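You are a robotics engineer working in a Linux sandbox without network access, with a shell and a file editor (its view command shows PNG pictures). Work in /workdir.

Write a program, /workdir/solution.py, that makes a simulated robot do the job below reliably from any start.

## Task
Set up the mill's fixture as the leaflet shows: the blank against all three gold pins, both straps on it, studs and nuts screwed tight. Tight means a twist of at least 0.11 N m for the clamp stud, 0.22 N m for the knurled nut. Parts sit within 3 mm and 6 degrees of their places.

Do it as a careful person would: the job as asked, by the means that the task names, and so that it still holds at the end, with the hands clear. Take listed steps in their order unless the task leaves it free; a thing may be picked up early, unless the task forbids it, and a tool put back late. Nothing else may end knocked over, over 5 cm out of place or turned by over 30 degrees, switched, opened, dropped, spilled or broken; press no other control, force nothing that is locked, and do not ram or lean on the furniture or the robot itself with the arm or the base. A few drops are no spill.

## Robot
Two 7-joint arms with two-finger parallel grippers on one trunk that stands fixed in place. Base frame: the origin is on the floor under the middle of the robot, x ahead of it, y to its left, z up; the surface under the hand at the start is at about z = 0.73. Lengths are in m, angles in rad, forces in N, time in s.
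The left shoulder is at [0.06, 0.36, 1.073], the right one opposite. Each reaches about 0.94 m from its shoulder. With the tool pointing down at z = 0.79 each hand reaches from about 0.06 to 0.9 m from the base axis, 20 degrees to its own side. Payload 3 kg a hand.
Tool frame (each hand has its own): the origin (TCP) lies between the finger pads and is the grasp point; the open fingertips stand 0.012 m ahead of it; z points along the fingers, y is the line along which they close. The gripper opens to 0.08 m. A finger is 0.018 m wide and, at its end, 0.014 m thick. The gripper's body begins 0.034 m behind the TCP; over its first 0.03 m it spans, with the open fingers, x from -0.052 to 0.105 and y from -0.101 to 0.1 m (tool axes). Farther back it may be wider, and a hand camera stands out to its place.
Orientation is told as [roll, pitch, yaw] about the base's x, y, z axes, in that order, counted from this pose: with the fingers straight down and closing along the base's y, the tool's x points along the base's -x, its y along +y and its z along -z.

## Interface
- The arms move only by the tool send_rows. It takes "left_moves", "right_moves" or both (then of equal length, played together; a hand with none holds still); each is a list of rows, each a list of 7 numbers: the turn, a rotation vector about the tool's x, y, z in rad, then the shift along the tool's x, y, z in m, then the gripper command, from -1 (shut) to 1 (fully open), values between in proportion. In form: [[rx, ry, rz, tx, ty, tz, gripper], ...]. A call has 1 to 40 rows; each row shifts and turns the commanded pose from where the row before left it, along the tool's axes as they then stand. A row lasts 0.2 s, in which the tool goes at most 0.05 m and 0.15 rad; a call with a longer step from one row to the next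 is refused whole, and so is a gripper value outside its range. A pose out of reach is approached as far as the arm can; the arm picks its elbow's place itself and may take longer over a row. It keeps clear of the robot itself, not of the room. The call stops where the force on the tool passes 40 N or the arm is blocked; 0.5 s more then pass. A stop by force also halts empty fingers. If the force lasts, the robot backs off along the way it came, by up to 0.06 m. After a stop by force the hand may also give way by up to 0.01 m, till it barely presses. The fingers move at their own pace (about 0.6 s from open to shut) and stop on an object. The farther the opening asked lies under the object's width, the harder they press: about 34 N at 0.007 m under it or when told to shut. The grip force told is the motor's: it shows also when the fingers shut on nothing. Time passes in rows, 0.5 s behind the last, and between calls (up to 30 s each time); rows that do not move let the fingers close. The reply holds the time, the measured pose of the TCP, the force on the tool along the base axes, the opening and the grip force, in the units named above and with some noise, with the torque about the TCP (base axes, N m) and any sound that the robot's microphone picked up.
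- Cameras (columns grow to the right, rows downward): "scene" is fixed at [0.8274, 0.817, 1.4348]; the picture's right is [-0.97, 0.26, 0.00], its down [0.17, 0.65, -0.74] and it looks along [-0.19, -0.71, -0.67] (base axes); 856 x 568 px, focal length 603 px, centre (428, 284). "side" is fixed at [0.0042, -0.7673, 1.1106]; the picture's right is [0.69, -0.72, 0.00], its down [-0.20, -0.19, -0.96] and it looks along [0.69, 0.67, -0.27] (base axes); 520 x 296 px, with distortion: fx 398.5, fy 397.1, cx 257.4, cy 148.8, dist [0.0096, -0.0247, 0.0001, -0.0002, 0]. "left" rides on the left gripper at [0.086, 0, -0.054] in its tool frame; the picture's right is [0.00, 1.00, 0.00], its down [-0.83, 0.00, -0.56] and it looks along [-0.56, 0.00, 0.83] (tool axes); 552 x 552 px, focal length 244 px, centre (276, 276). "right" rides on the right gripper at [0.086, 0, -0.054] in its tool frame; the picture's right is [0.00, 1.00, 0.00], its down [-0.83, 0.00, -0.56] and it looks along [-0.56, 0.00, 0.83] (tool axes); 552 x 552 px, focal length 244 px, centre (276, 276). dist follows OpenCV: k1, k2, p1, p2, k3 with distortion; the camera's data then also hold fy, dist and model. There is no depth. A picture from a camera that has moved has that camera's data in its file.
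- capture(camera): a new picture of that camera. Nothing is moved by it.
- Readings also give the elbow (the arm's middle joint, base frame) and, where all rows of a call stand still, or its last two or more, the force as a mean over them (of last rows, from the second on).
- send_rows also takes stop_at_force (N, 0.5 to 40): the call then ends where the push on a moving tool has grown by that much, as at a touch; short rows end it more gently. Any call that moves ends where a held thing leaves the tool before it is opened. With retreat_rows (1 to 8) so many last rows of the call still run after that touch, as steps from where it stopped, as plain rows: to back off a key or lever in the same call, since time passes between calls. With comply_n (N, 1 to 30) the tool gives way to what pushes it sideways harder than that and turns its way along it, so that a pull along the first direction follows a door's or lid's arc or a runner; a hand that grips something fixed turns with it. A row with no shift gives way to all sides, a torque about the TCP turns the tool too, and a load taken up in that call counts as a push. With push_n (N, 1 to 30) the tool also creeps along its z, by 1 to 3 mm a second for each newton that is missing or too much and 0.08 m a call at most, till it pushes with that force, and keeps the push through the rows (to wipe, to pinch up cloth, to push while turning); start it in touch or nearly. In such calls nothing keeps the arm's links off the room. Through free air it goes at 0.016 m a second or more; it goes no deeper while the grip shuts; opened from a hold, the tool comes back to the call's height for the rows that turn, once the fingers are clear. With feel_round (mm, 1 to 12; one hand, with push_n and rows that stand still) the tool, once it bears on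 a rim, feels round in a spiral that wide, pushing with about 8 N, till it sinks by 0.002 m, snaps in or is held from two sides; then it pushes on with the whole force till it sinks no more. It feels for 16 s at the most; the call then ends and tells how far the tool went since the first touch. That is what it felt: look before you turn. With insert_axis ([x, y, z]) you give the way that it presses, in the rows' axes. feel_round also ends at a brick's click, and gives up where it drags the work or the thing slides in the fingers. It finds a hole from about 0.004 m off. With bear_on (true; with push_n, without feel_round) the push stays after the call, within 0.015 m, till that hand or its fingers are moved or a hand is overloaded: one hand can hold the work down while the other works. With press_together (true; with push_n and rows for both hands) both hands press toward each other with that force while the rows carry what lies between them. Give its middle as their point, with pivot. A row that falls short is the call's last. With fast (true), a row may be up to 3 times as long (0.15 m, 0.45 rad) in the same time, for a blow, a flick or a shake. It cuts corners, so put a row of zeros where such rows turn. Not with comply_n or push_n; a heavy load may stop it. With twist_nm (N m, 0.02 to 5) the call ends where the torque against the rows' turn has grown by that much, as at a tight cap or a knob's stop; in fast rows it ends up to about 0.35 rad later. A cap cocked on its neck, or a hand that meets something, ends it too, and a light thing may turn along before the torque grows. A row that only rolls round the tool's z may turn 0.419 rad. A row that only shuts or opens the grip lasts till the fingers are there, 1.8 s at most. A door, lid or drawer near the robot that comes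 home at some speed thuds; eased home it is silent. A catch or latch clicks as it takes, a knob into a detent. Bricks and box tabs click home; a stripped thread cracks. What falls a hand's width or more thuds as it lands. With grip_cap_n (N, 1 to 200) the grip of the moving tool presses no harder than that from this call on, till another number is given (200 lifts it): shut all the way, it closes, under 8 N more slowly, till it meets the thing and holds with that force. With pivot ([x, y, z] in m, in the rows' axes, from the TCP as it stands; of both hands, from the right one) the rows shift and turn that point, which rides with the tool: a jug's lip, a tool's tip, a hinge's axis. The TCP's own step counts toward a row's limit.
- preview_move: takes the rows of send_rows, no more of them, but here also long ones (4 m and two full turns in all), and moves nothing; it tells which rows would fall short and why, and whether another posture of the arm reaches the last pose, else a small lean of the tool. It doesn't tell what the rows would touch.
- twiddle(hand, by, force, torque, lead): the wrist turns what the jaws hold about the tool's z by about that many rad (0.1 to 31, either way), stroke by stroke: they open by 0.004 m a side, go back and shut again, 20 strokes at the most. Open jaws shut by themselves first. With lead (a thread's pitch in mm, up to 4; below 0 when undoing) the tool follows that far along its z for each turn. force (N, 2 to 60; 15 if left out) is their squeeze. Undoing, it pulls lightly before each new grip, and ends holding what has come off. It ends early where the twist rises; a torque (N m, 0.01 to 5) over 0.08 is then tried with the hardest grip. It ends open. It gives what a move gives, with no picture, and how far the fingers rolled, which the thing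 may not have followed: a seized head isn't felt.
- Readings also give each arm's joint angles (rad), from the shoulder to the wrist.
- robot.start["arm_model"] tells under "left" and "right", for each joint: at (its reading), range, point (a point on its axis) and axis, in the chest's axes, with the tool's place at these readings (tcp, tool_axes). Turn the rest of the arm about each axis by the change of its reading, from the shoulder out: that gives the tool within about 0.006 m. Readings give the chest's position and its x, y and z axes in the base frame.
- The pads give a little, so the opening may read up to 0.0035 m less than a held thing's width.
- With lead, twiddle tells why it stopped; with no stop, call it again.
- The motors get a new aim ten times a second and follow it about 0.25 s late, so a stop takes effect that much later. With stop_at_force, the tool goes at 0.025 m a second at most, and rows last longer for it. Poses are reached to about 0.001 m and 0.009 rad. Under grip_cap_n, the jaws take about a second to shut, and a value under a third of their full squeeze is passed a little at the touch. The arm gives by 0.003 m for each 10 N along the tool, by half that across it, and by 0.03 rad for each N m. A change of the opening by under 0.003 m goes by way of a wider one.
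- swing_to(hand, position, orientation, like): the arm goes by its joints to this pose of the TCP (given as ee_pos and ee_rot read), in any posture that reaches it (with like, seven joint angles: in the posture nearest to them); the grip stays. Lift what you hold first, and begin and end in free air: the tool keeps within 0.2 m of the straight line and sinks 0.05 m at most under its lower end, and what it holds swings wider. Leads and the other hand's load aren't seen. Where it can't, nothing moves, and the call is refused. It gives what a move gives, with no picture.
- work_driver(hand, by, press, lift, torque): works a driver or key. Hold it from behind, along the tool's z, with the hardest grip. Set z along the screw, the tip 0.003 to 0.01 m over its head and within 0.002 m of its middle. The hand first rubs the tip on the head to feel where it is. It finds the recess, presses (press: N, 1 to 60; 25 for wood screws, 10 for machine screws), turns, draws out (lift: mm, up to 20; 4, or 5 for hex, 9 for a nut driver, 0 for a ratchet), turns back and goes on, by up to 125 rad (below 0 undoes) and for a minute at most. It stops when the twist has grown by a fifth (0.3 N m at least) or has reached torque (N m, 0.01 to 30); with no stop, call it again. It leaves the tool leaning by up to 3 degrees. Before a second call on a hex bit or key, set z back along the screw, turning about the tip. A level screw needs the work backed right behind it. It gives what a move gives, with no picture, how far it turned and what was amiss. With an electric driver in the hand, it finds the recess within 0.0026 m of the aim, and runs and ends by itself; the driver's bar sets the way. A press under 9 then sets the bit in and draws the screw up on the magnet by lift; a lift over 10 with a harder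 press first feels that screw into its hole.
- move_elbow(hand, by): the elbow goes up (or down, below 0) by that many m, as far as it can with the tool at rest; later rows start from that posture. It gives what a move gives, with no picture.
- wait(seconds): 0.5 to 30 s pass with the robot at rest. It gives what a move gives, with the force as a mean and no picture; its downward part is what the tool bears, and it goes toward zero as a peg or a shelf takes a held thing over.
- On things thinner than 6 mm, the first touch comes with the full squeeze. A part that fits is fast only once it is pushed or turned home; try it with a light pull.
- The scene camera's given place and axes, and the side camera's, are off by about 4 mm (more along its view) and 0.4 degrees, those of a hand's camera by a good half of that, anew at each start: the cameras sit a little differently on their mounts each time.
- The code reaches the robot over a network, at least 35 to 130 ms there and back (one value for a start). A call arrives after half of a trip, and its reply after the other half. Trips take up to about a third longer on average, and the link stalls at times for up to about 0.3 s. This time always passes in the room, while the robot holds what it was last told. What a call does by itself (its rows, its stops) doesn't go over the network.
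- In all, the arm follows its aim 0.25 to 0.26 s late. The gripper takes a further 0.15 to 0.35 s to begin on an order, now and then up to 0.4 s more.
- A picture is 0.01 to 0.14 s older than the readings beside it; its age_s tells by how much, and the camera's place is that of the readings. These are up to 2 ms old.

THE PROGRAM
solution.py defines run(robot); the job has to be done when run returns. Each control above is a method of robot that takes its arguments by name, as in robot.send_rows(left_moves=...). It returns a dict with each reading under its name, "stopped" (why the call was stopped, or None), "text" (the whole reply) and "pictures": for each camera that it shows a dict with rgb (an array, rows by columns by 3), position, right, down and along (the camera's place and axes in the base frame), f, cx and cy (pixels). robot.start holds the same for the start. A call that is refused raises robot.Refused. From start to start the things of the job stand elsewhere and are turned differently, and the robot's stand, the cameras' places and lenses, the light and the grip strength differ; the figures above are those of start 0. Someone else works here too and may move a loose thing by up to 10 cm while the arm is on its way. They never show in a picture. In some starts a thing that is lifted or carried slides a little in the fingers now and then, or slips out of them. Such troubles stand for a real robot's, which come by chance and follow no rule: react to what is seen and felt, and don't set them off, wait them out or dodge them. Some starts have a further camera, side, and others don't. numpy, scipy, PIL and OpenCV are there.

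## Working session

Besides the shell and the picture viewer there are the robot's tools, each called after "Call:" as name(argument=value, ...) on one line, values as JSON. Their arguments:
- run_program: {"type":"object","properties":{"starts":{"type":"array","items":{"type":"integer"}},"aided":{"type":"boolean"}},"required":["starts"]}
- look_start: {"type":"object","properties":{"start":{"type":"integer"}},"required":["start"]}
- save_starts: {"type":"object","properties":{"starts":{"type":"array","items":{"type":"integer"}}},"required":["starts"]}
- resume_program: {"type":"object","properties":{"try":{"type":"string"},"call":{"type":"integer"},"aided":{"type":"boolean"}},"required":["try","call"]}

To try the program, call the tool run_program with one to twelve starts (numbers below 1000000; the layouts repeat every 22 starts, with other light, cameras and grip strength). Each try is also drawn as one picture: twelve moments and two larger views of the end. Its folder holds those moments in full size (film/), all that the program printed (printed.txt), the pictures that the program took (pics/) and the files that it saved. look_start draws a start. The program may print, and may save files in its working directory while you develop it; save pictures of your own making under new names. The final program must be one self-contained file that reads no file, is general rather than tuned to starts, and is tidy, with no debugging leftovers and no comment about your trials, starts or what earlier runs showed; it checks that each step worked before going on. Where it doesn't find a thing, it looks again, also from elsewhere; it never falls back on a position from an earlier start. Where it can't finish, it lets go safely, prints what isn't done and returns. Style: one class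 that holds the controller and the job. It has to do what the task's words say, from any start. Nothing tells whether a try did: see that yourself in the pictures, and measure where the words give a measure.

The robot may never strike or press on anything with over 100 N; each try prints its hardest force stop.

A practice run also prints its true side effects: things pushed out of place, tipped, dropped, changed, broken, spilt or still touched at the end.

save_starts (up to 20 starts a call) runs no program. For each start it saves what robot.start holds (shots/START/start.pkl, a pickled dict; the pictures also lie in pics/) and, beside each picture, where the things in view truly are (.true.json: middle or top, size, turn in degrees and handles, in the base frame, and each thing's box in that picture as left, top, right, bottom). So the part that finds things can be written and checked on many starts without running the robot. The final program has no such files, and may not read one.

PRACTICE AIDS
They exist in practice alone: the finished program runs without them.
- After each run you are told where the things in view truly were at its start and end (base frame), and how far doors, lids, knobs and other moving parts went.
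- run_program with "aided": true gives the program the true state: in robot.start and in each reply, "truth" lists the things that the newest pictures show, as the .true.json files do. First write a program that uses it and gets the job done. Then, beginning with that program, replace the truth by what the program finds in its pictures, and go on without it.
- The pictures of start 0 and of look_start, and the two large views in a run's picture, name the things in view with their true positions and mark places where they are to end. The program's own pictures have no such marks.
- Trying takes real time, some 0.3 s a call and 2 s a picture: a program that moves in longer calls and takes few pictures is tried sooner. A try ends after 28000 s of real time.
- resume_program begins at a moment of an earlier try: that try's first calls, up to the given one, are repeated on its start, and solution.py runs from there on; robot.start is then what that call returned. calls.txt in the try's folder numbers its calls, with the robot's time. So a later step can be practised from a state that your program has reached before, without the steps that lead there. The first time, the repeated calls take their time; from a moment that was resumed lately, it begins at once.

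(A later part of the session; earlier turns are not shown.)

```bash
cd /workdir && cat src/g_act.py
```

```text
    # Finding a part again

    def survey(self, point, distance):
        """Pictures of a point from three sides."""
        reach = {hand: np.linalg.norm(point - self.shoulder[hand]) - 0.1 * (hand == self.active) for hand in HANDS}
        hand, views = min(reach, key=reach.get), []
        for yaw in (1.3, 0, -1.3):
            self.travel(hand, self.viewpoint(hand, point, 0, yaw, distance), 80)
            views.append(self.look(hand))
            keep_view("survey", views[-1])  #D
        return views

    def inspect(self, part, point, radius, distance):
        """Looks for a part round a point, and for those of its neighbours that are no longer where they were."""
        views = self.survey(point, distance)
        strays = [(other, other.pose) for other in self.loose() if other is not part and other.pose is not None
                  and np.linalg.norm(middle_of(other) - point) < 0.1
                  and self.match(views, other.shape, other.pose) < LIKELY]
        part.pose, part.score = None, 0
        self.search([part], views, self.area_round(point, radius), thorough=True)
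        log("inspect", part.name, point * 1000, radius, "->", part.score, *describe(part), "strays", [o.name for o, _ in strays])  #D
        for other, pose in strays:
            other.pose, other.score, other.inspected = None, 0, False
            self.search([other], views, self.area_round(point, 0.14), thorough=True)
            log("stray", other.name, other.score, *describe(other))  #D
            if other.score < CLEAR:
                other.pose = pose

    def area_round(self, point, radius):
        corners = np.round(self.cells(point + [[-radius], [radius]], AREA)[:, ::-1]).clip(0, GRID)
        return (corners * CELL + [AREA[0], AREA[2]]).T.ravel()

    def find(self, part, point):
        """Finds a part and its exact pose: near a point, else round about, else anywhere on the table."""
        for attempt in range(4):
            if point is not None:
                self.inspect(part, point, 0.035, 0.17)
                if part.score > CLEAR - 0.02 * attempt:
                    part.inspected = True
                    return
            if attempt == 0 and point is not None:
                self.inspect(part, point, 0.16, 0.28)
            elif attempt < 3:
                self.search_table(part, (0, 0.9, -0.9)[attempt])
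            point = None if part.pose is None else middle_of(part)
        raise RuntimeError(f"a {part.name} cannot be found")

    def search_table(self, part, yaw):
        hands = sorted(HANDS, key=lambda hand: hand != self.active)
        views = [view for hand in hands for view in self.sweep(hand, yaw)]
        part.pose, part.score = None, 0
        self.search([part], views, thorough=True)

    # Taking and leaving

    def grab(self, move, force=200):
        """Comes down over a part that is seen to be there and shuts the fingers; tells whether they hold it."""
        hand, part, grasp, opening = move.hand, move.part, move.grasp, move.opening
        if not self.travel(hand, shifted(move.source @ grasp.pose, HOVER * UP), opening):
            return False
        view = self.look(hand)
        turns = part.shape.folds or abs(move.source[2, 2]) < 0.9
        seen = self.fit([view], part.shape, move.source, (0.004, 0.004, 1e-5, 1e-4, 1e-4, 0.1 if turns else 1e-4),
                        (7, 4, 2, 1.5))
        score, agrees = self.match([view], part.shape, seen), apart(part.shape, seen, move.source) < 4 * MM
        keep_view("hover_" + part.name, view, name_=part.name, prior=move.source, pose=seen)  #D
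        log("hover", part.name, "score", score, "moved", (seen - move.source)[:3, 3] * 1000, apart(part.shape, seen, move.source) * 1000)  #D
        if score < 0.15 or not (part.inspected or agrees and score > LIKELY):
            return False
        part.pose = seen if agrees else move.source
        tool = part.pose @ grasp.pose
        self.straight(hand, shifted(tool, (HOVER - 0.012) * UP))
        touched = self.straight(hand, tool, stop_at_force=4)
        log("down", (self.tool(hand) - tool)[:3, 3] * 1000, self.state[hand + "_ft_force"])  #D
        if self.tool(hand)[2, 3] - tool[2, 3] < 3 * MM:
            if touched:
                self.rise(hand, 0.7 * MM)
            self.grip(hand, 0, grip_cap_n=force)
            log("gripped", self.width(hand), grasp.width, self.state[hand + "_ft_force"], self.state[hand + "_finger_force"])  #D
            if self.holds(hand) and (grasp.rough or self.grips_as_planned(move)):
                part.held = np.linalg.solve(self.tool(hand), part.pose)
                part.held[1, 3] -= carry(part.held, part.shape.middle)[1]
                return True
        self.let_go(hand, opening)
        return False

    def take(self, move):
        """Grips a part and lifts it; tells whether it is in the hand."""
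        hand = move.hand
        if not self.grab(move):
            return False
        if move.shift.any():
            self.rise(hand, 2 * MM)
            self.straight(hand, shifted(self.aim[hand], move.shift), stop_at_force=15)
        if not self.rise(hand, 0.03, stop_at_force=15) and self.holds(hand):
            log("lifted", self.width(hand), self.state[hand + "_ft_force"])  #D
            self.carrying = move
            return True
        self.let_go(hand, move.opening)
        return False

    def holds(self, hand):
        return 3 < self.width(hand) and self.opening[hand] == 0

    def grips_as_planned(self, move):
        return -3.5 < self.width(move.hand) - move.grasp.width < 1.5

    def let_go(self, hand, opening):
        self.grip(hand, opening, grip_cap_n=200)
        self.carrying = None
        self.rise(hand, HOVER, stop_at_force=15)

    def check_hold(self, move):
        """Measures how the part sits between the fingers; tells whether that is still as it was gripped."""
        part, view, tool = move.part, self.look(move.hand), self.tool(move.hand)
        pose = self.track([view], part.shape, tool @ part.held, tool[:3, [2, 0, 1]], sink=0.2 * MM, trust=0.2)
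        held = np.linalg.solve(tool, pose)
        slide = np.linalg.norm(carry(held, part.shape.middle) - carry(part.held, part.shape.middle))
        twist = np.linalg.norm(rotvec(held[:3, :3] @ part.held[:3, :3].T))
        keep_view("held_" + part.name, view, name_=part.name, prior=tool @ part.held, pose=pose, tool=tool)  #D
        log("held", part.name, "edges", self.edge_match([view], part.shape, tool @ part.held)[0], self.edge_match([view], part.shape, pose)[0], "shift", (carry(held, part.shape.middle) - carry(part.held, part.shape.middle)) * 1000, "turn", np.degrees(twist), "w", self.width(move.hand), "SLID" * int(slide > 2.5 * MM or twist > 0.07))  #D
        part.held = held
        return slide < 2.5 * MM and twist < 0.07 and self.grips_as_planned(move)

    def leave(self, move):
        """Brings the held part to its goal and lets go of it there; tells whether it got there."""
        hand, part, goal = move.hand, move.part, move.goal
        target = self.as_seen(hand, shifted(move.target, goal.shift))
        thread = goal.final and SCREWS.get(part.name)
        if thread:
            target = self.wound_back(hand, target @ np.linalg.inv(part.held), target) @ part.held
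        allowed = goal.depth + 4 * MM if thread else goal.drop + 3 * MM if goal.depth else np.inf

        def tool_at(height):
            return shifted(target, height * UP) @ np.linalg.inv(part.held)

        def short():
            return (self.tool(hand) @ part.held - target)[2, 3]

        for attempt in range(3):
            if not self.travel(hand, tool_at(goal.depth + 0.025), load=part) or not self.holds(hand):
                return False
            if not self.check_hold(move) and goal.final:
                return False
            self.straight(hand, tool_at(goal.depth + 0.013))
            self.straight(hand, tool_at(goal.depth + 0.006))
            self.straight(hand, tool_at(goal.drop or -6 * MM), stop_at_force=goal.push)
            log("touch", short() * 1000, (self.tool(hand) - tool_at(0))[:2, 3] * 1000, self.state[hand + "_ft_force"])  #D
            if self.holds(hand) and (short() > allowed or thread and attempt):
                self.send(hand, [self.aim[hand]] * 2, push_n=max(goal.push, 8), feel_round=3,
                          insert_axis=(-self.aim[hand][2, :3]).tolist())
                log("felt", short() * 1000, (self.tool(hand) - tool_at(0))[:2, 3] * 1000, self.state[hand + "_ft_force"])  #D
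                if part.name == "strap" and short() < allowed:
                    self.straight(hand, tool_at(2 * MM), 2 * MM, stop_at_force=15)
                    self.straight(hand, tool_at(-MM), stop_at_force=10)
                    log("squared", short() * 1000, (self.tool(hand) - tool_at(0))[:2, 3] * 1000, self.state[hand + "_ft_force"])  #D
            if not self.holds(hand):
                return False
            if short() < allowed and (not thread or self.start_thread(hand, target)):
                break
            self.rise(hand, goal.depth + 0.02 - short(), stop_at_force=15)
        else:
            return False
        if goal.drop and short() < goal.drop - 2 * MM:
            self.rise(hand, goal.drop - 2 * MM - short())
        self.seat(move, target)
        return True

    def seat(self, move, target):
        """Screws down or beds the held part if it needs that, and lets go of it."""
        hand, part, opening = move.hand, move.part, move.grasp.width + 2 * move.goal.gap
        if move.goal.final and part.name in SCREWS:
            self.carrying, opening = None, SCREWS[part.name].width + 2 * TAKING_GAP
            self.screw_home(move, target)
            self.tighten(hand, part.name, target)
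        elif move.goal.final and part.name == "blank":
            self.bed_blank(hand)
        part.pose = move.target
        self.let_go(hand, opening)

    def set_down(self, move):
        """Leaves the held part in the open, or else where it came from."""
        part, maps, side = move.part, self.height_maps(move.part), HANDS.index(move.hand)
        choices = [(5, move.source, station([move.source], shift=move.shift))]
        for place in self.stopovers(part, [(rest, None) for rest in part.shape.rests[:2]], maps):
            risks, turns = self.rate(place, [move.grasp], maps)
            choices.append((risks[side, 0], place.poses[turns[side, 0]], place))
        _, target, goal = min(choices, key=lambda choice: choice[0])
        log("SET DOWN", part.name, target[:3, 3] * 1000)  #D
        return self.leave(Record(**vars(move) | dict(goal=goal, target=target)))

    def drag_clear(self, part):
        """Pinches a part that cannot be taken where it lies, and drags it into the open."""
        move = self.plan_drag(part)
        log("DRAG", part.name, move and (move.hand, move.risk, move.grasp.width, move.shift * 1000))  #D
        if not move:
            raise RuntimeError(f"no grip takes a {part.name} to its place")
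        if self.grab(move, force=12):
            self.straight(move.hand, shifted(self.aim[move.hand], move.shift + MM * UP), 0.005, stop_at_force=10)
            part.pose = self.tool(move.hand) @ part.held
            self.let_go(move.hand, move.opening)
        self.find(part, middle_of(part))

    # Screwing and bedding

    def wound_back(self, hand, tool, axis):
        """A tool pose turned back about an upright axis, as far as the wrist goes."""
        angle = ROLL_SPAN + SIDE[hand] * (MID_ROLL - self.posture(hand, tool[None]).roll[0])
        return swung(tool, axis[:3, 3], angle * UP)

    def start_thread(self, hand, axis):
        """Turns a stud or nut under a light push; tells whether it then stands a light pull."""
        poses = [swung(self.aim[hand], axis[:3, 3], -angle * UP) for angle in np.linspace(0, 2 * ROLL_SPAN, 39)[1:]]
        self.send(hand, poses, push_n=6, twist_nm=0.15)
        brief(self, hand, "started")  #D
        if not self.holds(hand):
            return False
        stopped = self.straight(hand, shifted(self.aim[hand], 8 * MM * UP), 2 * MM, stop_at_force=8)
        brief(self, hand, "pulled")  #D
        return (stopped or self.state[f"{hand}_ft_force"][2] < -5) and self.holds(hand)

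    def wind_back(self, hand, axis, height, opening):
        """Opens the fingers, rolls the wrist back for a whole stroke and centres the hand on an axis."""
        start = self.wound_back(hand, frame(axis[:3, 3] + height * UP, DOWN_POSE), axis)
        start = start @ frame(axes=turn(z=ROLL_SPAN - STROKE / 2))
        turned = (rotvec(start[:3, :3].T @ self.aim[hand][:3, :3])[2] + 0.1) % (2 * np.pi) - 0.1
        self.grip(hand, opening)
        self.straight(hand, start @ frame(axes=turn(z=turned)))
        self.send(hand, [self.aim[hand] @ frame(axes=turn(z=-angle)) for angle in np.linspace(0, turned, 16)[1:]])

    def screw_home(self, move, axis):
        """Runs a started stud or nut down with a grip that slips at the seat."""
        hand, thread = move.hand, SCREWS[move.part.name]
        height = (self.tool(hand) @ move.part.held - axis)[2, 3]
        while height > -LEAD:
            self.wind_back(hand, axis, max(height, 0) + move.grasp.pose[2, 3], move.opening)
            self.grip(hand, 0, grip_cap_n=thread.clutch)
            stroke = [self.aim[hand] @ frame(UP * LEAD * angle / (2 * np.pi), turn(z=angle))
                      for angle in np.linspace(0, STROKE, 15)[1:]]
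            stopped = self.send(hand, stroke, twist_nm=0.09)
            brief(self, hand, "stroke %.1f" % (height * 1000))  #D
            height -= LEAD * STROKE / (2 * np.pi)
            if stopped and height < LEAD:
                break

    def tighten(self, hand, name, axis):
        """Tightens a stud or nut by its knurl."""
        thread = SCREWS[name]
        self.wind_back(hand, axis, (self.aim[hand] - axis)[2, 3], thread.width + 2 * TAKING_GAP)
        if self.rise(hand, thread.knurl - (self.aim[hand] - axis)[2, 3], stop_at_force=4):
            self.rise(hand, MM)
        for torque in thread.torques:
            self.grip(hand, 0, grip_cap_n=200)
            brief(self, hand, "knurl")  #D
            if abs(self.width(hand) - thread.width) > 4:
                break
            self.note(hand, self.robot.twiddle(hand=hand, by=6, force=30, torque=torque, lead=LEAD / MM))
            if "torque" in (self.state["stopped"] or ""):
                return
        self.let_go(hand, thread.width + 2 * TAKING_GAP)
        raise RuntimeError(f"a {name} does not come tight")

    def bed_blank(self, hand):
        """Slides the held blank till the pins stop it, then eases off so that they stand upright against it."""
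        axes, stops = self.plate[hand][:3, :3], np.zeros(3)
        for index, way in enumerate(axes.T[:2]):
            self.straight(hand, shifted(self.aim[hand], 10 * MM * way), 0.8 * MM, stop_at_force=5)
            stops[index] = self.tool(hand)[:3, 3] @ way - PIN_PLAY[index]
            brief(self, hand, "slid")  #D
            self.straight(hand, shifted(self.aim[hand], -1.8 * MM * way))
        for _ in range(10):
            tool = self.tool(hand)
            error = axes @ ((stops - tool[:3, 3] @ axes) * [1, 1, 0])
            askew = np.arctan(axes[:, 1] @ tool[:3, 1] / (axes[:, 0] @ tool[:3, 1]))
            log("creep", error * 1000, askew * 1000)  #D
            if np.linalg.norm(error) < 0.2 * MM and abs(askew) < 0.003:
                break
            step = error * min(1, 0.4 * MM / (np.linalg.norm(error) + 1e-9))
            self.send(hand, [shifted(swung(self.aim[hand], tool[:3, 3], -np.clip(askew, -0.004, 0.004) * UP), step)])

    # Checking

    def as_seen(self, hand, pose):
        """A pose near the fixture, as one hand measures it."""
        return self.plate[hand] @ np.linalg.solve(self.fixture, pose)

    def locate(self, part, views):
        """The pose of a part that is seen in or just over its place, else None."""
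        hand, shape = views[0].hand, part.shape
        place = self.as_seen(hand, min(part.goal.poses, key=lambda pose: apart(shape, pose, part.pose)))
        if part.name in SHIFTABLE:
            fits = [self.track(views, shape, place)]
        else:
            fits = [self.fit(views, shape, shifted(place, height * UP), (0.0007, 0.0007, 0.003, 1e-4, 1e-4, 1e-4))
                    for height in (0, 0.5 * part.goal.depth, part.goal.depth)]
        scores = [self.edge_match(views, shape, pose)[0] - 0.05 * (pose is not fits[0]) for pose in fits]
        seen = fits[np.argmax(scores)]
        keep_view("placed_" + part.name, views[-1], name_=part.name, prior=place, pose=seen)  #D
        log("placed", part.name, len(views), "edges", np.array(scores), "off", (seen - place)[:3, 3] * 1000, np.degrees(rotvec(seen[:3, :3] @ place[:3, :3].T)[2]))  #D
        return self.fixture @ np.linalg.solve(self.plate[hand], seen) if max(scores) > 0.33 else None

    def sits_right(self, part, pose):
        if part.name == "blank":
            pins = carry(np.linalg.solve(pose, self.fixture), np.c_[PINS, np.zeros(3)] * MM) / MM
            gaps = (np.abs(pins[:, :2]) - (60, 25)).max(1) - 8
            log("gaps", gaps)  #D
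            return gaps.max() < 0.4 and np.linalg.norm((pose - self.fixture)[:2, 3]) < 2.8 * MM
        place = min(part.goal.poses, key=lambda place: apart(part.shape, place, pose))
        twist = np.linalg.norm(rotvec(pose[:3, :3] @ place[:3, :3].T))
        return np.linalg.norm((pose - place)[:3, 3]) < 2.2 * MM and twist < 0.055

    def confirm(self, part, views=None):
        """Makes sure by sight that a part sits in its place; else sets it right, or notes it as loose."""
        seen, goal = views and self.locate(part, views), part.goal
        for _ in range(4):
            if seen is None or not self.sits_right(part, seen):
                seen = self.locate(part, self.survey(middle_of(part), 0.18))
            if seen is not None and self.sits_right(part, seen):
                return
            if seen is None or part.name in PEGS:
                self.find(part, middle_of(part))
            else:
                part.pose, part.inspected = seen, True
            distance = np.linalg.norm((part.pose - goal.poses[0])[:3, 3])
            if not (part.name in SHIFTABLE and distance < 0.012 or part.name in SCREWS and seen is not None):
                part.goal = None
                return
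            self.reseat(part)
        raise RuntimeError(f"a {part.name} does not stay in its place")

    def reseat(self, part):
        """Without lifting it, shifts the blank or a strap back to its place, or screws a stud or nut on down."""
        move = self.plan(part, [part.goal])
        log("RESEAT", part.name, move and move.goal.final)  #D
        if move and move.goal.final and self.grab(move):
            target = self.as_seen(move.hand, move.target)
            if part.name in SHIFTABLE:
                tool = shifted(target, move.goal.shift / 2) @ np.linalg.inv(part.held)
                self.straight(move.hand, tool, 2 * MM, stop_at_force=12)
            self.seat(move, target)

    def review(self, names):
        """Checks that the parts of these sorts have kept their places."""
        views = self.survey(self.fixture[:3, 3] + 0.045 * UP, 0.2)
        for part in self.parts:
            if part.name in names:
                self.confirm(part, views)
```

```bash
cd /workdir && cat src/h_job.py src/c_cal.py; cat tmp/t40.py; cat tmp/t11.py
```

```text
    # The job

    def loose(self):
        return [part for part in self.parts if part.shape.faces and part.goal is None]

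    def carry_out(self, move):
        """Takes a part to the move's goal, and finds it again if that goes wrong."""
        hand, part = move.hand, move.part
        log("MOVE", part.name, hand, "final" if move.goal.final else "relay", "risk", move.risk, "grasp", move.grasp.risk, move.grasp.width, move.grasp.pose[:3, 3] * 1000, "tilts", np.degrees(np.arccos([-(pose @ move.grasp.pose)[2, 2] for pose in (move.source, move.target)])), "from", move.source[:3, 3] * 1000, "to", move.target[:3, 3] * 1000, "shift", move.shift * 1000)  #D
        if not self.take(move):
            part.misses.append(move.source @ move.grasp.pose)
            self.find(part, middle_of(part))
            return
        part.inspected, part.score = False, 1
        arrived = self.leave(move)
        if not arrived and self.holds(hand) and self.set_down(move):
            self.find(part, middle_of(part))
            return
        if not arrived:
            log("LOST", part.name)  #D
            part.pose = self.tool(hand) @ part.held
            self.let_go(hand, move.opening)
        if move.goal.final and np.linalg.norm((part.pose - move.target)[:2, 3]) < 0.03:
            part.goal = move.goal
            self.confirm(part, [self.look(hand)] if arrived and part.name != "blank" else None)
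        elif not arrived:
            self.find(part, middle_of(part) * [1, 1, 0] + (self.table + 0.03) * UP)

    def due(self):
        """The sort of part that the leaflet asks for next, or None."""
        loose = {part.name for part in self.loose()}
        return next((name for name, *_ in STEPS if name in loose), None)

    def advance(self, name):
        """Makes one move with a loose part of this sort, the hardest to handle first."""
        loose = [part for part in self.loose() if part.name == name]
        for part in loose:
            if part.pose is None:
                self.find(part, None)
            elif not part.inspected and (part.score < CLEAR or part.pose[2, 2] < 0.999):
                self.find(part, middle_of(part))
        goals = [self.goal(*step) for step in STEPS if step[0] == name]
        free = [goal for goal in goals
                if not any(part.goal and np.array_equal(part.goal.poses, goal.poses) for part in self.parts)]
        moves = [move for part in loose if (move := self.plan(part, free))]
        if moves:
            self.carry_out(max(moves, key=lambda move: move.risk))
        elif not loose[0].inspected:
            self.find(loose[0], middle_of(loose[0]))
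        else:
            self.drag_clear(loose[0])

    def assemble(self):
        """Follows the leaflet step by step, and goes back to a step that turns out not to have held."""
        tries = {name: 8 + 6 * shape.count for name, shape in KINDS.items()}
        while True:
            checkpoint(self)  #D
            if self.due() in REVIEWS:
                self.review(REVIEWS[self.due()])
            name = self.due()
            if name is None:
                return
            if tries[name] == 0:
                raise RuntimeError(f"a {name} does not go into its place")
            tries[name] -= 1
            self.advance(name)

    def work(self):
        try:
            resumed(self)  #D
            self.get_bearings()
            for p in self.parts: log(p.name, *describe(p), p.score)  #D
            self.assemble()
            print("The fixture is set up.")
            log("DONE")  #D
        except (RuntimeError, self.robot.Refused) as trouble:
            log("TROUBLE", trouble)  #D
            loose = ", ".join(part.name for part in self.loose()) or "nothing"
            print(f"Not finished: {trouble}. Still loose: {loose}.")
        with contextlib.suppress(self.robot.Refused):
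            if self.carrying:
                self.set_down(self.carrying)
            if self.active:
                self.park(self.active)


def run(robot):
    cv2.setNumThreads(1)
    job = FixtureJob(robot)
    attach(job)  #D
    job.work()


class FixtureJob:
    def __init__(self, robot):
        self.robot, self.state = robot, robot.start
        self.shoulder = {hand: np.add(robot.start["arm_model"][hand]["point"][0], robot.start["chest position"])
                         for hand in HANDS}
        self.aim = {hand: self.tool(hand) for hand in HANDS}
        self.doubt = {hand: np.ones(2) for hand in HANDS}
        self.opening = dict.fromkeys(HANDS, 80)
        self.mount = {hand: np.eye(4) for hand in HANDS}
        self.plate, self.gains = {}, {}
        self.table, self.fixture, self.active, self.carrying = TABLE_GUESS, None, None, None
        self.bench, self.covered, self.clutter = None, None, np.zeros(GRID, np.float32)
        self.parts = [Record(name=name, shape=shape, pose=None, score=0, goal=None, inspected=False, misses=[])
                      for name, shape in KINDS.items() for _ in range(shape.count)]

    # Cameras

    def make_view(self, hand, picture, width):
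        view = Record(hand=hand, rgb=np.ascontiguousarray(picture["rgb"]), f=picture["f"], width=width,
                      centre=np.array([picture["cx"], picture["cy"]]) - 0.5,
                      told=frame(picture["position"],
                                 np.c_[picture["right"], picture["down"], picture["along"]]))
        self.aim_view(view)
        self.mask_hand(view)
        return view

    def aim_view(self, view):
        pose = view.told @ self.mount[view.hand]
        view.place, view.axes = pose[:3, 3], pose[:3, :3]

    def mask_hand(self, view):
        """Marks the pixels that show the gripper itself."""
        tool = view.told @ np.linalg.inv(CAMERA_MOUNT)
        view.cover = np.zeros(view.rgb.shape[:2], np.uint8)
        for bounds in hand_boxes(view.width / MM)[:8]:
            paint(view.cover, project(view, carry(tool, box(0, *bounds).points))[0], 255)
        view.cover = cv2.dilate(view.cover, np.ones((7, 7), np.uint8))

    @staticmethod
    def gold_rings(view, level):
        """The pixels of the three gold rings, in the order of PINS, or None."""
        rgb = cv2.GaussianBlur(view.rgb, (0, 0), 0.6).astype(np.float32) + 10
        yellow = np.clip(128 + 100 * np.log(rgb[..., 1] / rgb[..., 2]), 0, 255).astype(np.uint8)
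        stands_out = (yellow.astype(int) - cv2.medianBlur(yellow, 41) > 18) & (view.cover == 0)
        rings = []
        for contour in cv2.findContours(stands_out.astype(np.uint8), cv2.RETR_EXTERNAL,
                                        cv2.CHAIN_APPROX_NONE)[0]:
            if 20 < len(contour) < 200:
                rim = on_level(view, contour[:, 0].astype(float), level)
                middle = (rim.max(0) + rim.min(0)) / 2
                radii = np.linalg.norm(rim - middle, axis=1)
                if 7.5 * MM < radii.mean() < 11.5 * MM and radii.std() < 1.2 * MM:
                    rings.append(middle)
        model = np.array(PINS) @ [MM, MM * 1j]
        model -= model.mean()
        for trio in itertools.permutations(rings[:12], 3):
            seen = np.array(trio) @ [1, 1j, 0]
            seen -= seen.mean()
            likeness = np.vdot(model, seen) / np.vdot(model, model)
            if abs(abs(likeness) - 1) < 0.12 and np.abs(model * likeness - seen).max() < 2.5 * MM:
                return np.array(trio), np.angle(likeness)
        return None

    def calibrate(self, hand, views):
        """Fits the camera's mount and the plate's pose to the plate's marks; tells the misfit."""
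        found = [(view, rings) for view in views if (rings := self.gold_rings(view, self.table + PLATE_HEIGHT))]
        if len(found) < 3:
            return np.inf
        pins = np.c_[PINS, np.zeros(3)] * MM
        axes = turn(z=found[-1][1][1])
        plate = frame(found[-1][1][0].mean(0) - axes @ pins.mean(0), axes)
        seen_rings = [(view, project(view, rings[0])[0]) for view, rings in found]
        stiffness = np.diag(np.repeat([0.1, 0.1, 0.005, 0.008], 3) ** -2.0)
        for reach in (0, 0, 0, 2.5, 2, 1.5, 1.5):
            rows = []
            for view, pixels in seen_rings if reach == 0 else [(view, None) for view in views]:
                if reach == 0:
                    points, normals = carry(plate, pins).repeat(2, 0), np.tile(np.eye(2), (3, 1))
                    gaps, weights = (pixels - project(view, points[::2])[0]).ravel(), np.full(6, 4.0)
                else:
                    points, normals, _, _ = outline(view, PLATE, plate, 2)
                    at, depth = project(view, points)
                    gaps, weights = find_edges(view, points, normals, reach)
                    weights *= (sample(view.cover, at[None], outside=255)[0] == 0) * (depth < 0.3)
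                slope = slopes(view, points, normals)
                rows.append(np.c_[slope, np.cross(points - plate[:3, 3], slope), -slope @ view.axes,
                                  -np.cross(points - view.place, slope) @ view.axes, gaps, weights])
            rows, mount = np.vstack(rows), self.mount[hand]
            pull = np.r_[np.zeros(6), -mount[:3, 3], -rotvec(mount[:3, :3])]
            step = robust_step(rows[:, :12], rows[:, 12], rows[:, 13], stiffness, pull, 0.5 if reach else 3)
            plate = frame(plate[:3, 3] + step[:3], turn(*step[3:6]) @ plate[:3, :3])
            self.mount[hand] = mount @ frame(step[6:9], turn(*step[9:]))
            for view in views:
                self.aim_view(view)
        self.plate[hand] = frame(plate[:3, 3], turn(z=rotvec(plate[:3, :3])[2]))
        return np.median(np.abs(rows[rows[:, 13] > 0.5, 12]))
from off import *
np.set_printoptions(precision=0,suppress=True)
rng=np.random.default_rng(1)
cps=sorted(glob.glob('/workdir/runs/022_start15/*_cp.z'))
def first(name):
    for fn in cps:
        j=load(fn)
        if j.due()==name: return j
    return j
for name in sys.argv[1:]:
  steps=[s for s in STEPS if s[0]==name]; j=first(name)
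  for ri,rest in enumerate(KINDS[name].rests):
    for rep in range(3 if ri else 0):
        p=[q for q in j.loose() if q.name==name][0]; sh=p.shape
        place=j.free_spots(p)[rng.integers(4)][0]
        p.pose=frame(place,turn(z=rng.uniform(0,6.3)))@resting(sh,rest); out=[]; t=time.time()
        for _ in range(5):
            m=j.plan(p,[j.goal(*s) for s in steps]); out.append(str(show(m)).replace(name,'')+' fall'*bool(m and m.goal.drop))
            if not m or m.goal.final: break
            p.pose=m.goal.settled.poses[0] if m.goal.settled else m.target
        print(name,ri,*out,'%.0fs'%(time.time()-t),flush=True)
from t5 import *
np.set_printoptions(precision=0)
def light(s):
    j=FixtureJob.__new__(FixtureJob); j.shoulder={h:np.array([.06,.36*SIDE[h],1.073]) for h in HANDS}
    j.mount,j.plate=cal[s]
    j.fixture=frame((j.plate['left'][:3,3]+j.plate['right'][:3,3])/2,j.plate['left'][:3,:3]); j.table=j.fixture[2,3]-PLATE_HEIGHT
    j.bench,j.covered,j.clutter=pickle.load(open(f'maps{s}.pkl','rb'))
    j.parts=[Record(name=n,shape=KINDS[n],pose=p,score=sc,moves=0,done=False,goal=None,misses=[]) for n,p,sc in pickle.load(open(f'found{s}.pkl','rb'))]
    return j
def tilt(T): return np.degrees(np.arccos(-T[2,2]))
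if __name__=='__main__':
 for s in map(int,sys.argv[1:]):
    j=light(s); t=time.time(); out=[]
    for name,steps in itertools.groupby(STEPS,lambda s:s[0]):
        goals=[j.goal(*st) for st in steps]
        while goals:
            parts=[p for p in j.parts if p.name==name and not p.done]
            plans=[j.plan(p,goals) for p in parts]
            if not any(plans) and parts[0].moves<4 and (d:=j.plan_drag(parts[0])):
                parts[0].pose=shifted(parts[0].pose,d.shift); parts[0].moves+=1; out.append(f'{name}>DRAG:{d.hand[0]} {d.risk:.1f} w{d.grasp.width} t{tilt(d.source@d.grasp.pose):.0f} {d.shift[:2]*1000};'); continue
            if not any(plans) or min(p.moves for p in parts)>6: out.append(f'\n   !!!FAIL {name}\n'); break
            pl=max((p for p in plans if p),key=lambda p:p.risk)
            pl.part.pose=pl.target; pl.part.moves+=1
            if pl.goal.final: pl.part.done=True; goals=[g for g in goals if g.poses is not pl.goal.poses]
            if pl.risk>1.6 or not pl.goal.final or pl.part.moves>1 and name!='nut':
                out.append(f"{name}{'' if pl.goal.final else '>RELAY'}:{pl.hand[0]} {pl.risk:.1f}/{pl.grasp.risk:.1f} w{pl.grasp.width} t{tilt(pl.source@pl.grasp.pose):.0f}/{tilt(pl.target@pl.grasp.pose):.0f}"+(f" sh{np.linalg.norm(pl.shift)*1000:.0f}" if pl.shift.any() else '')+' drop'*(pl.goal.drop==5*MM)+' hole'*(pl.goal.depth>0 and not pl.goal.final)+' tight'*(pl.opening-pl.grasp.width<5)+';')
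    print(s,'%.0fs'%(time.time()-t),*out,flush=True)
```

```bash
cd /workdir && cat src/d_see.py
```

```text
    def balance(self, hand, views):
        """Learns the camera's colour cast from the plate and its exposure from the wood."""
        spots = carry(self.plate[hand], np.mgrid[-65:66:10, -140:141:10, 0:1].reshape(3, -1).T * MM)
        greys = []
        for view in views:
            pixels = project(view, spots)[0][None]
            greys.append(sample(view.rgb, pixels)[sample(view.cover, pixels, outside=255) == 0])
        greys = np.vstack(greys) + 1.0
        greys = greys[greys.max(1) < 245]
        cast = np.median(greys / greys[:, 1:2], axis=0)
        rgb = np.vstack([view.rgb[::6, ::6][view.cover[::6, ::6] == 0] for view in views]) / cast + 3
        yellow = np.log(rgb[:, 1] / rgb[:, 2])
        self.gains[hand] = 140 / np.median(rgb[(yellow > 0.3) & (yellow < 0.42), 1]) / cast

    def label(self, view):
        """Sorts the pixels by colour, and notes the height of what is known to hide the table."""
        rgb = cv2.GaussianBlur(view.rgb.astype(np.float32), (0, 0), 0.7)
        r, g, b = cv2.split(rgb * self.gains[view.hand].astype(np.float32) + 3)
        red, yellow = np.log(r / g), np.log(g / b)
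        plain = (np.abs(red) < 0.14) & (yellow > -0.12) & (yellow < 0.22)
        glare = view.rgb[..., 1] > 235
        tests = {WOOD: (yellow > 0.27) & (yellow < 0.5) & (red < 0.32) & (g > 40),
                 GREY: (plain & (g > 58)) | glare,
                 BLACK: (plain & (g < 115)) | ((g < 50) & (red < 0.45) & (red > -0.1)),
                 GOLD: ((yellow > 0.52) & (red < 0.55) & (g > 48)) | (glare & (yellow > 0.03)),
                 BLUE: red + yellow < -0.2,
                 RED: red - 0.3 * yellow > 0.45}
        view.labels = sum(test * np.uint8(colour) for colour, test in tests.items())
        view.field = edge_field(view.rgb)
        for body in FIXTURE:
            self.hide(view, self.plate[view.hand], body)

    def hide(self, view, pose, body):
        for face in (carry(pose, body.foot), carry(pose, body.top)):
            pixels, depth = project(view, along_edges(face))
            if depth.max() > 0.02:
                layer = np.zeros_like(view.cover)
                paint(layer, pixels[depth > 0.02], int(max(face[:, 2].min() - self.table, 0) / MM))
                np.maximum(view.cover, layer, out=view.cover)

    def in_sight(self, view, points, pixels):
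        return sample(view.cover, pixels, outside=255) <= np.clip((points[..., 2] - self.table) / MM + 3, 3, 250)

    def best_views(self, views, pose, shape, count):
        """The nearest views that show the part."""
        spots = pose[:3, 3] + colour_spots(shape, pose[:3, :3])
        ranked = []
        for view in views:
            pixels, depth = project(view, spots[None])
            share = self.in_sight(view, spots[None], pixels).mean()
            if share > 0.4 and depth.min() > 0.04:
                ranked.append((np.linalg.norm(spots[0] - view.place) / share, len(ranked), view))
        return [view for _, _, view in sorted(ranked)[:count]]

    def edge_match(self, views, shape, pose, shifts=np.zeros((1, 3))):
        """How well the part's outline lies on edges in the pictures, for each shift of its pose."""
        total = seen = 0
        for view in views:
            points, normals, _, weights = outline(view, shape, pose, 3 if len(shifts) == 1 else 5)
            points = points + shifts[:, None]
            pixels = project(view, points)[0]
            weights = weights * self.in_sight(view, points, pixels) / weights.sum()
            doubled = np.c_[normals[:, 0] ** 2 - normals[:, 1] ** 2, 2 * normals.prod(1)] / 127
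            total = total + (np.einsum("ijk,jk->ij", sample(view.field, pixels), doubled) * weights).sum(1)
            seen = seen + weights.sum(1)
        return total / np.maximum(seen, 0.3)

    def match(self, views, shape, pose):
        """How well a part in this pose explains the pictures, from 0 to about 0.8."""
        spots = (pose[:3, 3] + colour_spots(shape, pose[:3, :3]))[None]
        hits = seen = 0
        for view in views:
            pixels = project(view, spots)[0]
            shown = self.in_sight(view, spots, pixels)
            hits += (shown & (sample(view.labels, pixels) & shape.colour > 0)).sum()
            seen += shown.sum()
        return self.edge_match(views, shape, pose)[0] * min(1.25 * hits / seen, 1) if seen else 0.0

    def fit(self, views, shape, pose, spread, reaches=(5, 3, 2, 1.5), axes=UPRIGHT):
        """Moves a pose onto the edges; spread tells how far it may be off, along and about the axes."""
        basis = np.kron(np.eye(2), axes)
        stiffness, pull = basis @ np.diag(np.asarray(spread, float) ** -2) @ basis.T, np.zeros(6)
        for reach in reaches:
            middle, rows = carry(pose, shape.middle), []
            for view in views:
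                points, normals, colours, weights = outline(view, shape, pose)
                gaps, sure = find_edges(view, points, normals, reach, colours)
                weights = weights * sure * self.in_sight(view, points[None], project(view, points[None])[0])[0]
                slope = slopes(view, points, normals)
                rows.append(np.c_[slope, np.cross(points - middle, slope), gaps, weights * 8 / len(points)])
            rows = np.vstack(rows)
            step = robust_step(rows[:, :6], rows[:, 6], rows[:, 7], stiffness, pull, max(0.8, reach / 4))
            turned = turn(*step[3:]) @ pose[:3, :3]
            pose, pull = frame(middle + step[:3] - turned @ shape.middle, turned), pull - step
        return pose

    def track(self, views, shape, pose, axes=UPRIGHT, sink=1e-5, trust=0.04):
        """Fits a part that may have slid along two of the axes and turned about the third.

        A pose far from the given one counts only if it matches better by the trust put in that.
        """
        turns = shape.folds or abs(pose[:3, 2] @ axes[:, 2]) < 0.9
        steps = int(np.ptp(shape.points, axis=0).max() / (8 * MM)) + 2
        shifts, starts = np.mgrid[-13:14, -13:14, 0:1].reshape(3, -1).T * MM @ axes.T, []
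        for angle in np.linspace(-0.3, 0.3, 2 * steps + 1) if turns else [0]:
            turned = swung(pose, carry(pose, shape.middle), angle * axes[:, 2])
            scores = self.edge_match(views, shape, turned, shifts)
            starts.append((scores.max(), shifted(turned, shifts[scores.argmax()])))
        spread = (0.002, 0.002, sink, 1e-4, 1e-4, 0.05 if turns else 1e-4)
        near = self.fit(views, shape, pose, spread, (7, 4, 2, 1.5), axes)
        far = self.fit(views, shape, max(starts, key=lambda start: start[0])[1], spread, (3, 2, 1.5), axes)
        return far if self.edge_match(views, shape, far) > self.edge_match(views, shape, near) + trust else near

    def fit_resting(self, views, shape, pose, levels):
        """Fits a part that lies level or leans on something; tells the match and the pose."""
        free = self.fit(views, shape, pose, (0.01, 0.01, 0.006, 0.4, 0.4, 0.4), (5, 3, 2))
        free = self.fit(views, shape, free, (0.01, 0.01, 0.006, 0.4, 0.4, 0.4), (2, 1.5))
        level = settled(shape, free)
        clear_lean = level is None
        level = self.fit(views, shape, pose if clear_lean else level, (0.01, 0.01, 0.003, 1e-4, 1e-4, 0.4),
                         (5, 3, 2) if clear_lean else (1.5,))
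        fits = [(self.match(views, shape, level), level)]
        if clear_lean:
            fits.append((self.match(views, shape, free) - 0.02, free))
        score, pose = max(fits, key=lambda fit: fit[0])
        points = carry(pose, shape.points)
        foot = points[points[:, 2] < points[:, 2].min() + MM].mean(0)
        gaps = [z - points[:, 2].min() for z, cells in levels if sample(cells, self.cells(foot, AREA)[None, None])[0, 0]]
        gap = min(gaps, key=abs, default=np.inf)
        if abs(gap) > 4 * MM:
            return score - 0.15 if foot[2] > self.table else 0.0, pose
        return score, self.fit(views, shape, shifted(pose, gap * UP), (0.003, 0.003, 1e-5, 1e-4, 1e-4, 0.1), (2,))

    def level_image(self, view, image, z, area, outside=0):
        """A picture as it falls on the level z, over an area's cells (rows along x)."""
        corner = np.array([area[0], area[2], z]) - view.place
        lens = np.array([[view.f, 0, view.centre[0]], [0, view.f, view.centre[1]], [0, 0, 1]])
        warp = lens @ view.axes.T @ np.c_[[0, CELL, 0], [CELL, 0, 0], corner]
        size = (round((area[3] - area[2]) / CELL), round((area[1] - area[0]) / CELL))
        return cv2.warpPerspective(image, warp, size, flags=cv2.INTER_NEAREST | cv2.WARP_INVERSE_MAP,
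                                   borderValue=outside)

    def colour_shares(self, views, z, area):
        """For each colour and cell, the percentage of near views that see the colour at height z."""
        x, y = np.arange(area[0], area[1] - CELL / 2, CELL), np.arange(area[2], area[3] - CELL / 2, CELL)
        seen = np.zeros((len(x), len(y)), np.uint8)
        hits = {colour: seen.copy() for colour in (WOOD, GREY, BLACK, GOLD, BLUE, RED)}
        for view in views:
            dx, dy = (x - view.place[0]).astype(np.float32)[:, None], (y - view.place[1]).astype(np.float32)
            shown = self.level_image(view, view.cover, z, area, 255) <= min((z - self.table) / MM + 3, 250)
            shown &= dx ** 2 + dy ** 2 < (1.45 * (view.place[2] - z)) ** 2
            shown &= (dx * np.float32(view.axes[0, 2]) + dy * np.float32(view.axes[1, 2])
                      > (view.place[2] - z) * view.axes[2, 2])
            labels = self.level_image(view, view.labels, z, area) * shown
            seen += shown
            for colour, count in hits.items():
                count += (labels & colour) > 0
        return {colour: cv2.divide(count, seen, scale=100) for colour, count in hits.items()}, seen

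    def cells(self, points, area):
        """The (column, row) of points in an area's grid."""
        return (points[..., 1::-1] - [area[2], area[0]]) / CELL

    def footprints(self, margin):
        """The cells under the fixture and the known parts, widened by a margin."""
        cells = np.zeros(GRID, np.uint8)
        for pose, body in self.bodies():
            paint(cells, self.cells(carry(pose, body.points), AREA), 1)
        return cv2.dilate(cells, disc(margin / CELL))

    def bodies(self, without=None):
        return [(self.fixture, body) for body in FIXTURE if self.fixture is not None] + [
            (part.pose, body) for part in self.parts if part.pose is not None and part is not without
            for body in part.shape.pieces]

    def map_table(self, views):
        """Notes the table's extent, and the cells on it that no picture shows as bare wood."""
        shares, seen = self.colour_shares(views, self.table, AREA)
        wood = cv2.morphologyEx((shares[WOOD] > 40).astype(np.uint8), cv2.MORPH_OPEN, disc(3))
        _, patches, sizes, _ = cv2.connectedComponentsWithStats(wood)
        self.bench = np.zeros(GRID, np.uint8)
        paint(self.bench, np.argwhere(patches == 1 + sizes[1:, 4].argmax())[:, ::-1], 1)
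        self.covered = (shares[WOOD] < 15).astype(np.uint8)

    def map_clutter(self, views):
        """Bounds the height of each large unknown thing by where wood can be seen behind it."""
        unknown = cv2.morphologyEx(self.covered & self.bench, cv2.MORPH_CLOSE, disc(2))
        unknown = cv2.morphologyEx(unknown & (1 - self.footprints(0.012)), cv2.MORPH_OPEN, disc(2))
        _, things, sizes, _ = cv2.connectedComponentsWithStats(unknown)
        unknown &= sizes[things, 4] * CELL ** 2 > 0.0012
        self.clutter = np.zeros(GRID, np.float32)
        for z in self.table + np.arange(0.02, 0.27, 0.02):
            self.clutter[unknown > 0] = z
            unknown &= cv2.morphologyEx((self.colour_shares(views, z, AREA)[0][WOOD] == 0).astype(np.uint8),
                                        cv2.MORPH_CLOSE, disc(3))
        grey = self.colour_shares(views, self.table, AREA)[0][GREY]
        for thing in np.flatnonzero(sizes[1:, 4] * CELL ** 2 > 0.01) + 1:
            if grey[things == thing].mean() > 60:
                self.map_leaflet(things == thing)

    def map_leaflet(self, cells):
        """The leaflet is a card that leans back by 30 degrees from its lower edge."""
        columns = np.flatnonzero(cells.any(0))
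        edge = np.c_[cells.argmax(0)[columns], columns].astype(np.float32)
        inner = edge[len(edge) // 4:-len(edge) // 4]
        along, start = cv2.fitLine(inner, cv2.DIST_L1, 0, 0.01, 0.01).reshape(2, 2)
        back = along[::-1] * [1, -1] * np.sign(along[1])
        ends = (edge[np.abs((edge - start) @ back) < 4] - start) @ along
        if len(ends) > len(edge) / 2:
            grid = np.indices(GRID).transpose(1, 2, 0) - start
            card = (grid @ back > -1) & (grid @ along > ends.min() - 3) & (grid @ along < ends.max() + 3)
            self.clutter[cells] = 0
            self.clutter[card] = self.table + np.minimum(0.02 + 1.8 * CELL * (grid @ back)[card], 0.28)

    def supports(self, name, rest, thorough):
        """The heights at which a part may rest, each with the cells where that holds."""
        table = self.bench.copy()
        if "tray" in name:
            return [(self.table, table)]
        bulky = cv2.morphologyEx((self.covered | 1 - self.bench) & (1 - self.footprints(0.01)),
                                 cv2.MORPH_OPEN, disc(0.05 / CELL))
        table &= 1 - bulky
        levels = [(self.table, table)]
        tops = [("base", self.fixture, FIXTURE[0]), ("plate", self.fixture, FIXTURE[2])]
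        tops += [(part.name, part.pose, part.shape.pieces[0]) for part in self.parts
                 if part.name in ("wide tray", "narrow tray", "blank", "strap") and part.pose is not None]
        for what, pose, body in tops:
            face, cells = carry(pose, body.top), np.zeros(GRID, np.uint8)
            paint(cells, self.cells(face, AREA), 1)
            if what != "plate":
                table &= 1 - cv2.erode(cells, disc(1))
            usual = "tray" in what and name not in ("blank", "strap") and (
                rest is UPRIGHT or KINDS[name].colour != GREY)
            steps = [0] if thorough or usual else []
            holed = what == "wide tray" or what == "plate" and thorough
            if holed and rest is UPRIGHT and name in SPIGOTS:
                steps.append(-SPIGOTS[name])
            if what == "narrow tray" and name == "washer":
                steps.append(8)
            levels += [(face[0, 2] + step * MM, cells) for step in steps]
        return levels

    def candidates(self, name, views, area, rest, shares, levels):
        """Rough poses of a part that lies in the given way, as (edge match, pose), best first."""
        shape, found, near = KINDS[name], [], {}
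        (j0, i0), (j1, i1) = np.round(self.cells(np.reshape(area, (2, 2)).T, AREA)).astype(int)
        turned = shape.points @ rest.T
        if "tray" in name:
            yaws = [rotvec(self.fixture[:3, :3])[2]]
        elif not shape.folds and abs(rest[2, 2]) > 0.99:
            yaws = [0.0]
        else:
            span = np.pi if shape.folds == 2 and (abs(rest[2, 2]) > 0.5 or name == "blank") else 2 * np.pi
            yaws = np.arange(0, span, min(0.35, 0.011 / np.ptp(turned, axis=0)[:2].max()))
        for z, cells in levels:
            offset = -(rest @ shape.middle) * [1, 1, 0] + UP * (z - turned[:, 2].min())
            spots = offset + colour_spots(shape, rest)
            maps = [shares(round(spot[2] / 0.004))[shape.colour] for spot in spots]
            nearby = cv2.dilate(maps[0], np.ones((2 * int(np.hypot(*spots[0, :2]) / CELL) + 3,) * 2, np.uint8))
            rows, columns = np.nonzero(cells[i0:i1, j0:j1] & (nearby[BORDER:-BORDER, BORDER:-BORDER] > 30))
            starts = (rows + BORDER) * nearby.shape[1] + columns + BORDER
            for yaw in yaws:
                axes = turn(z=yaw)
                steps = np.round(spots @ axes.T / CELL).astype(int) @ [nearby.shape[1], 1, 0]
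                share = np.mean([image.take(starts + step) for image, step in zip(maps, steps)], axis=0)
                i, j, share = rows[share > 60], columns[share > 60], share[share > 60]
                places = axes @ offset + np.c_[area[0] + i * CELL, area[2] + j * CELL, 0 * i]
                tiles = i // 24 * 1000 + j // 24
                for tile in np.unique(tiles):
                    group = np.flatnonzero(tiles == tile)
                    pose = frame(places[group].mean(0), axes @ rest)
                    if not near.get(tile):
                        near[tile] = self.best_views(views, pose, shape, 3)
                    if near[tile]:
                        scores = self.edge_match(near[tile], shape, pose, places[group] - pose[:3, 3])
                        scores *= np.minimum(share[group] / 80, 1)
                        for _ in range(2):
                            best = places[group[scores.argmax()]]
                            found.append((scores.max(), frame(best, axes @ rest)))
                            scores[np.linalg.norm(places[group] - best, axis=1) < 0.012] = 0
        return sorted((hit for hit in found if hit[0] > 0.15), key=lambda hit: -hit[0])

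    @staticmethod
    def overlap(shape, pose, other_shape, other_pose):
        """Whether either part's middle lies inside the other."""
        def inside(point, shape, pose):
            local = (point - pose[:3, 3]) @ pose[:3, :3]
            return (np.abs(local - shape.middle) < np.maximum(np.ptp(shape.points, axis=0) / 2, 0.01)).all()
        return (inside(carry(pose, shape.middle), other_shape, other_pose)
                or inside(carry(other_pose, other_shape.middle), shape, pose))

    def search(self, missing, views, area=AREA, thorough=False):
        """Looks for the missing parts in the pictures and notes the pose of each one found."""
        @functools.cache
        def shares(step):
            return self.colour_shares(views, step * 0.004, area + BORDER * CELL * np.array([-1, 1, -1, 1]))[0]

        def taken(shape, pose):
            return any(part.pose is not None and "tray" not in part.name
                       and self.overlap(shape, pose, part.shape, part.pose) for part in self.parts)

        for name, shape in KINDS.items():
            wanted, hits = [part for part in missing if part.name == name], []
            if not wanted:
                continue
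            for rest in shape.rests:
                tried, levels = [], self.supports(name, rest, thorough)
                for _, pose in self.candidates(name, views, area, rest, shares, levels):
                    again = [other for other in tried if self.overlap(shape, pose, shape, other)]
                    if len(again) >= 3 or taken(shape, pose):
                        continue
                    tried.append(pose)
                    near = self.best_views(views, pose, shape, 4)
                    if near:
                        hits.append(self.fit_resting(near, shape, pose, levels))
                    if len(tried) >= 3 * len(wanted) + 3:
                        break
                hits.sort(key=lambda hit: -hit[0])
                chosen = []
                for score, pose in hits:
                    if score > LIKELY and not taken(shape, pose) and not any(
                            self.overlap(shape, pose, shape, other) for _, other in chosen):
                        chosen.append((score, pose))
                if not thorough and len(chosen) >= len(wanted) and chosen[len(wanted) - 1][0] > SURE:
                    break
            log("search", name, [round(float(s), 2) for s, _ in chosen])  #D
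            for part, (score, pose) in zip(wanted, chosen):
                part.pose, part.score = pose, score
                if "tray" in name:
                    for view in views:
                        self.hide(view, pose, shape.pieces[0])
```

```bash
cd /workdir && export OMP_NUM_THREADS=1 OPENBLAS_NUM_THREADS=1 && cat tmp/ed.py tmp/mk.py tmp/off.py | head -80; nproc; free -g
```

```text
def sub(f,a,b,n=1):
    f=f if f.startswith('/') else '/workdir/src/'+f
    t=open(f).read(); assert t.count(a)==n,(f,a[:60],t.count(a)); open(f,'w').write(t.replace(a,b))
def between(f,a,b,new):
    f=f if f.startswith('/') else '/workdir/src/'+f
    t=open(f).read(); assert t.count(a)==1,(f,a,t.count(a)); i=t.index(a); j=t.index(b,i+1) if b else len(t); open(f,'w').write(t[:i]+new+t[j:])
import re,os
ORDER=('a_head.py','a2_kinds.py','b_hand.py','b2_grasp.py','c_cal.py','d_see.py','e_plan.py','f_arm.py','g_act.py','h_job.py')
def text(debug=True):
    t=''.join(open(f'/workdir/src/{f}').read() for f in ORDER if os.path.exists(f'/workdir/src/{f}'))
    if not debug: t=''.join(l for l in t.splitlines(True) if not l.rstrip().endswith('#D'))
    return t
def module():
    t=text()
    if not os.path.exists('/workdir/tmp/_m.py') or open('/workdir/tmp/_m.py').read()!=t: open('/workdir/tmp/_m.py','w').write(t)
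import sys,pickle,cv2,numpy as np,zlib,glob,time; sys.path.insert(0,'/workdir/tmp')
import mk; mk.module()
from _m import *
def load(fn):
    j=FixtureJob.__new__(FixtureJob); j.shoulder={h:np.array([.06,.36*SIDE[h],1.073]) for h in HANDS}
    j.parts=[Record(name=name,shape=shape) for name,shape in KINDS.items() for _ in range(shape.count)]
    restore(j,fn); return j
def tilt(T): return np.degrees(np.arccos(-T[2,2]))
def show(pl):
    return None if pl is None else f"{pl.part.name}{'' if pl.goal.final else '>RELAY'}:{pl.hand[0]} {pl.risk:.1f}/{pl.grasp.risk:.1f} w{pl.grasp.width} t{tilt(pl.source@pl.grasp.pose):.0f}/{tilt(pl.target@pl.grasp.pose):.0f}"
def mapimg(j,without=None,c=None,r=.15,size=560):
    m=j.height_maps(without)[...,0]; im=cv2.applyColorMap(np.clip((m-j.table)/.12*255,0,255).astype(np.uint8),cv2.COLORMAP_TURBO)
    if without is not None and without.pose is not None:
        for b in without.shape.pieces: paint(im,2*j.cells(carry(without.pose,b.points),AREA),(255,255,255))
    if c is not None:
        u=2*j.cells(np.array(c),AREA); k=int(2*r/CELL); im=cv2.resize(cv2.getRectSubPix(im,(2*k,2*k),tuple(map(float,u))),(size,size),interpolation=cv2.INTER_NEAREST)
    return np.ascontiguousarray(im[::-1,::-1])
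1
               total        used        free      shared  buff/cache   available
Mem:               3           0           3           0           0           3
Swap:              0           0           0
```

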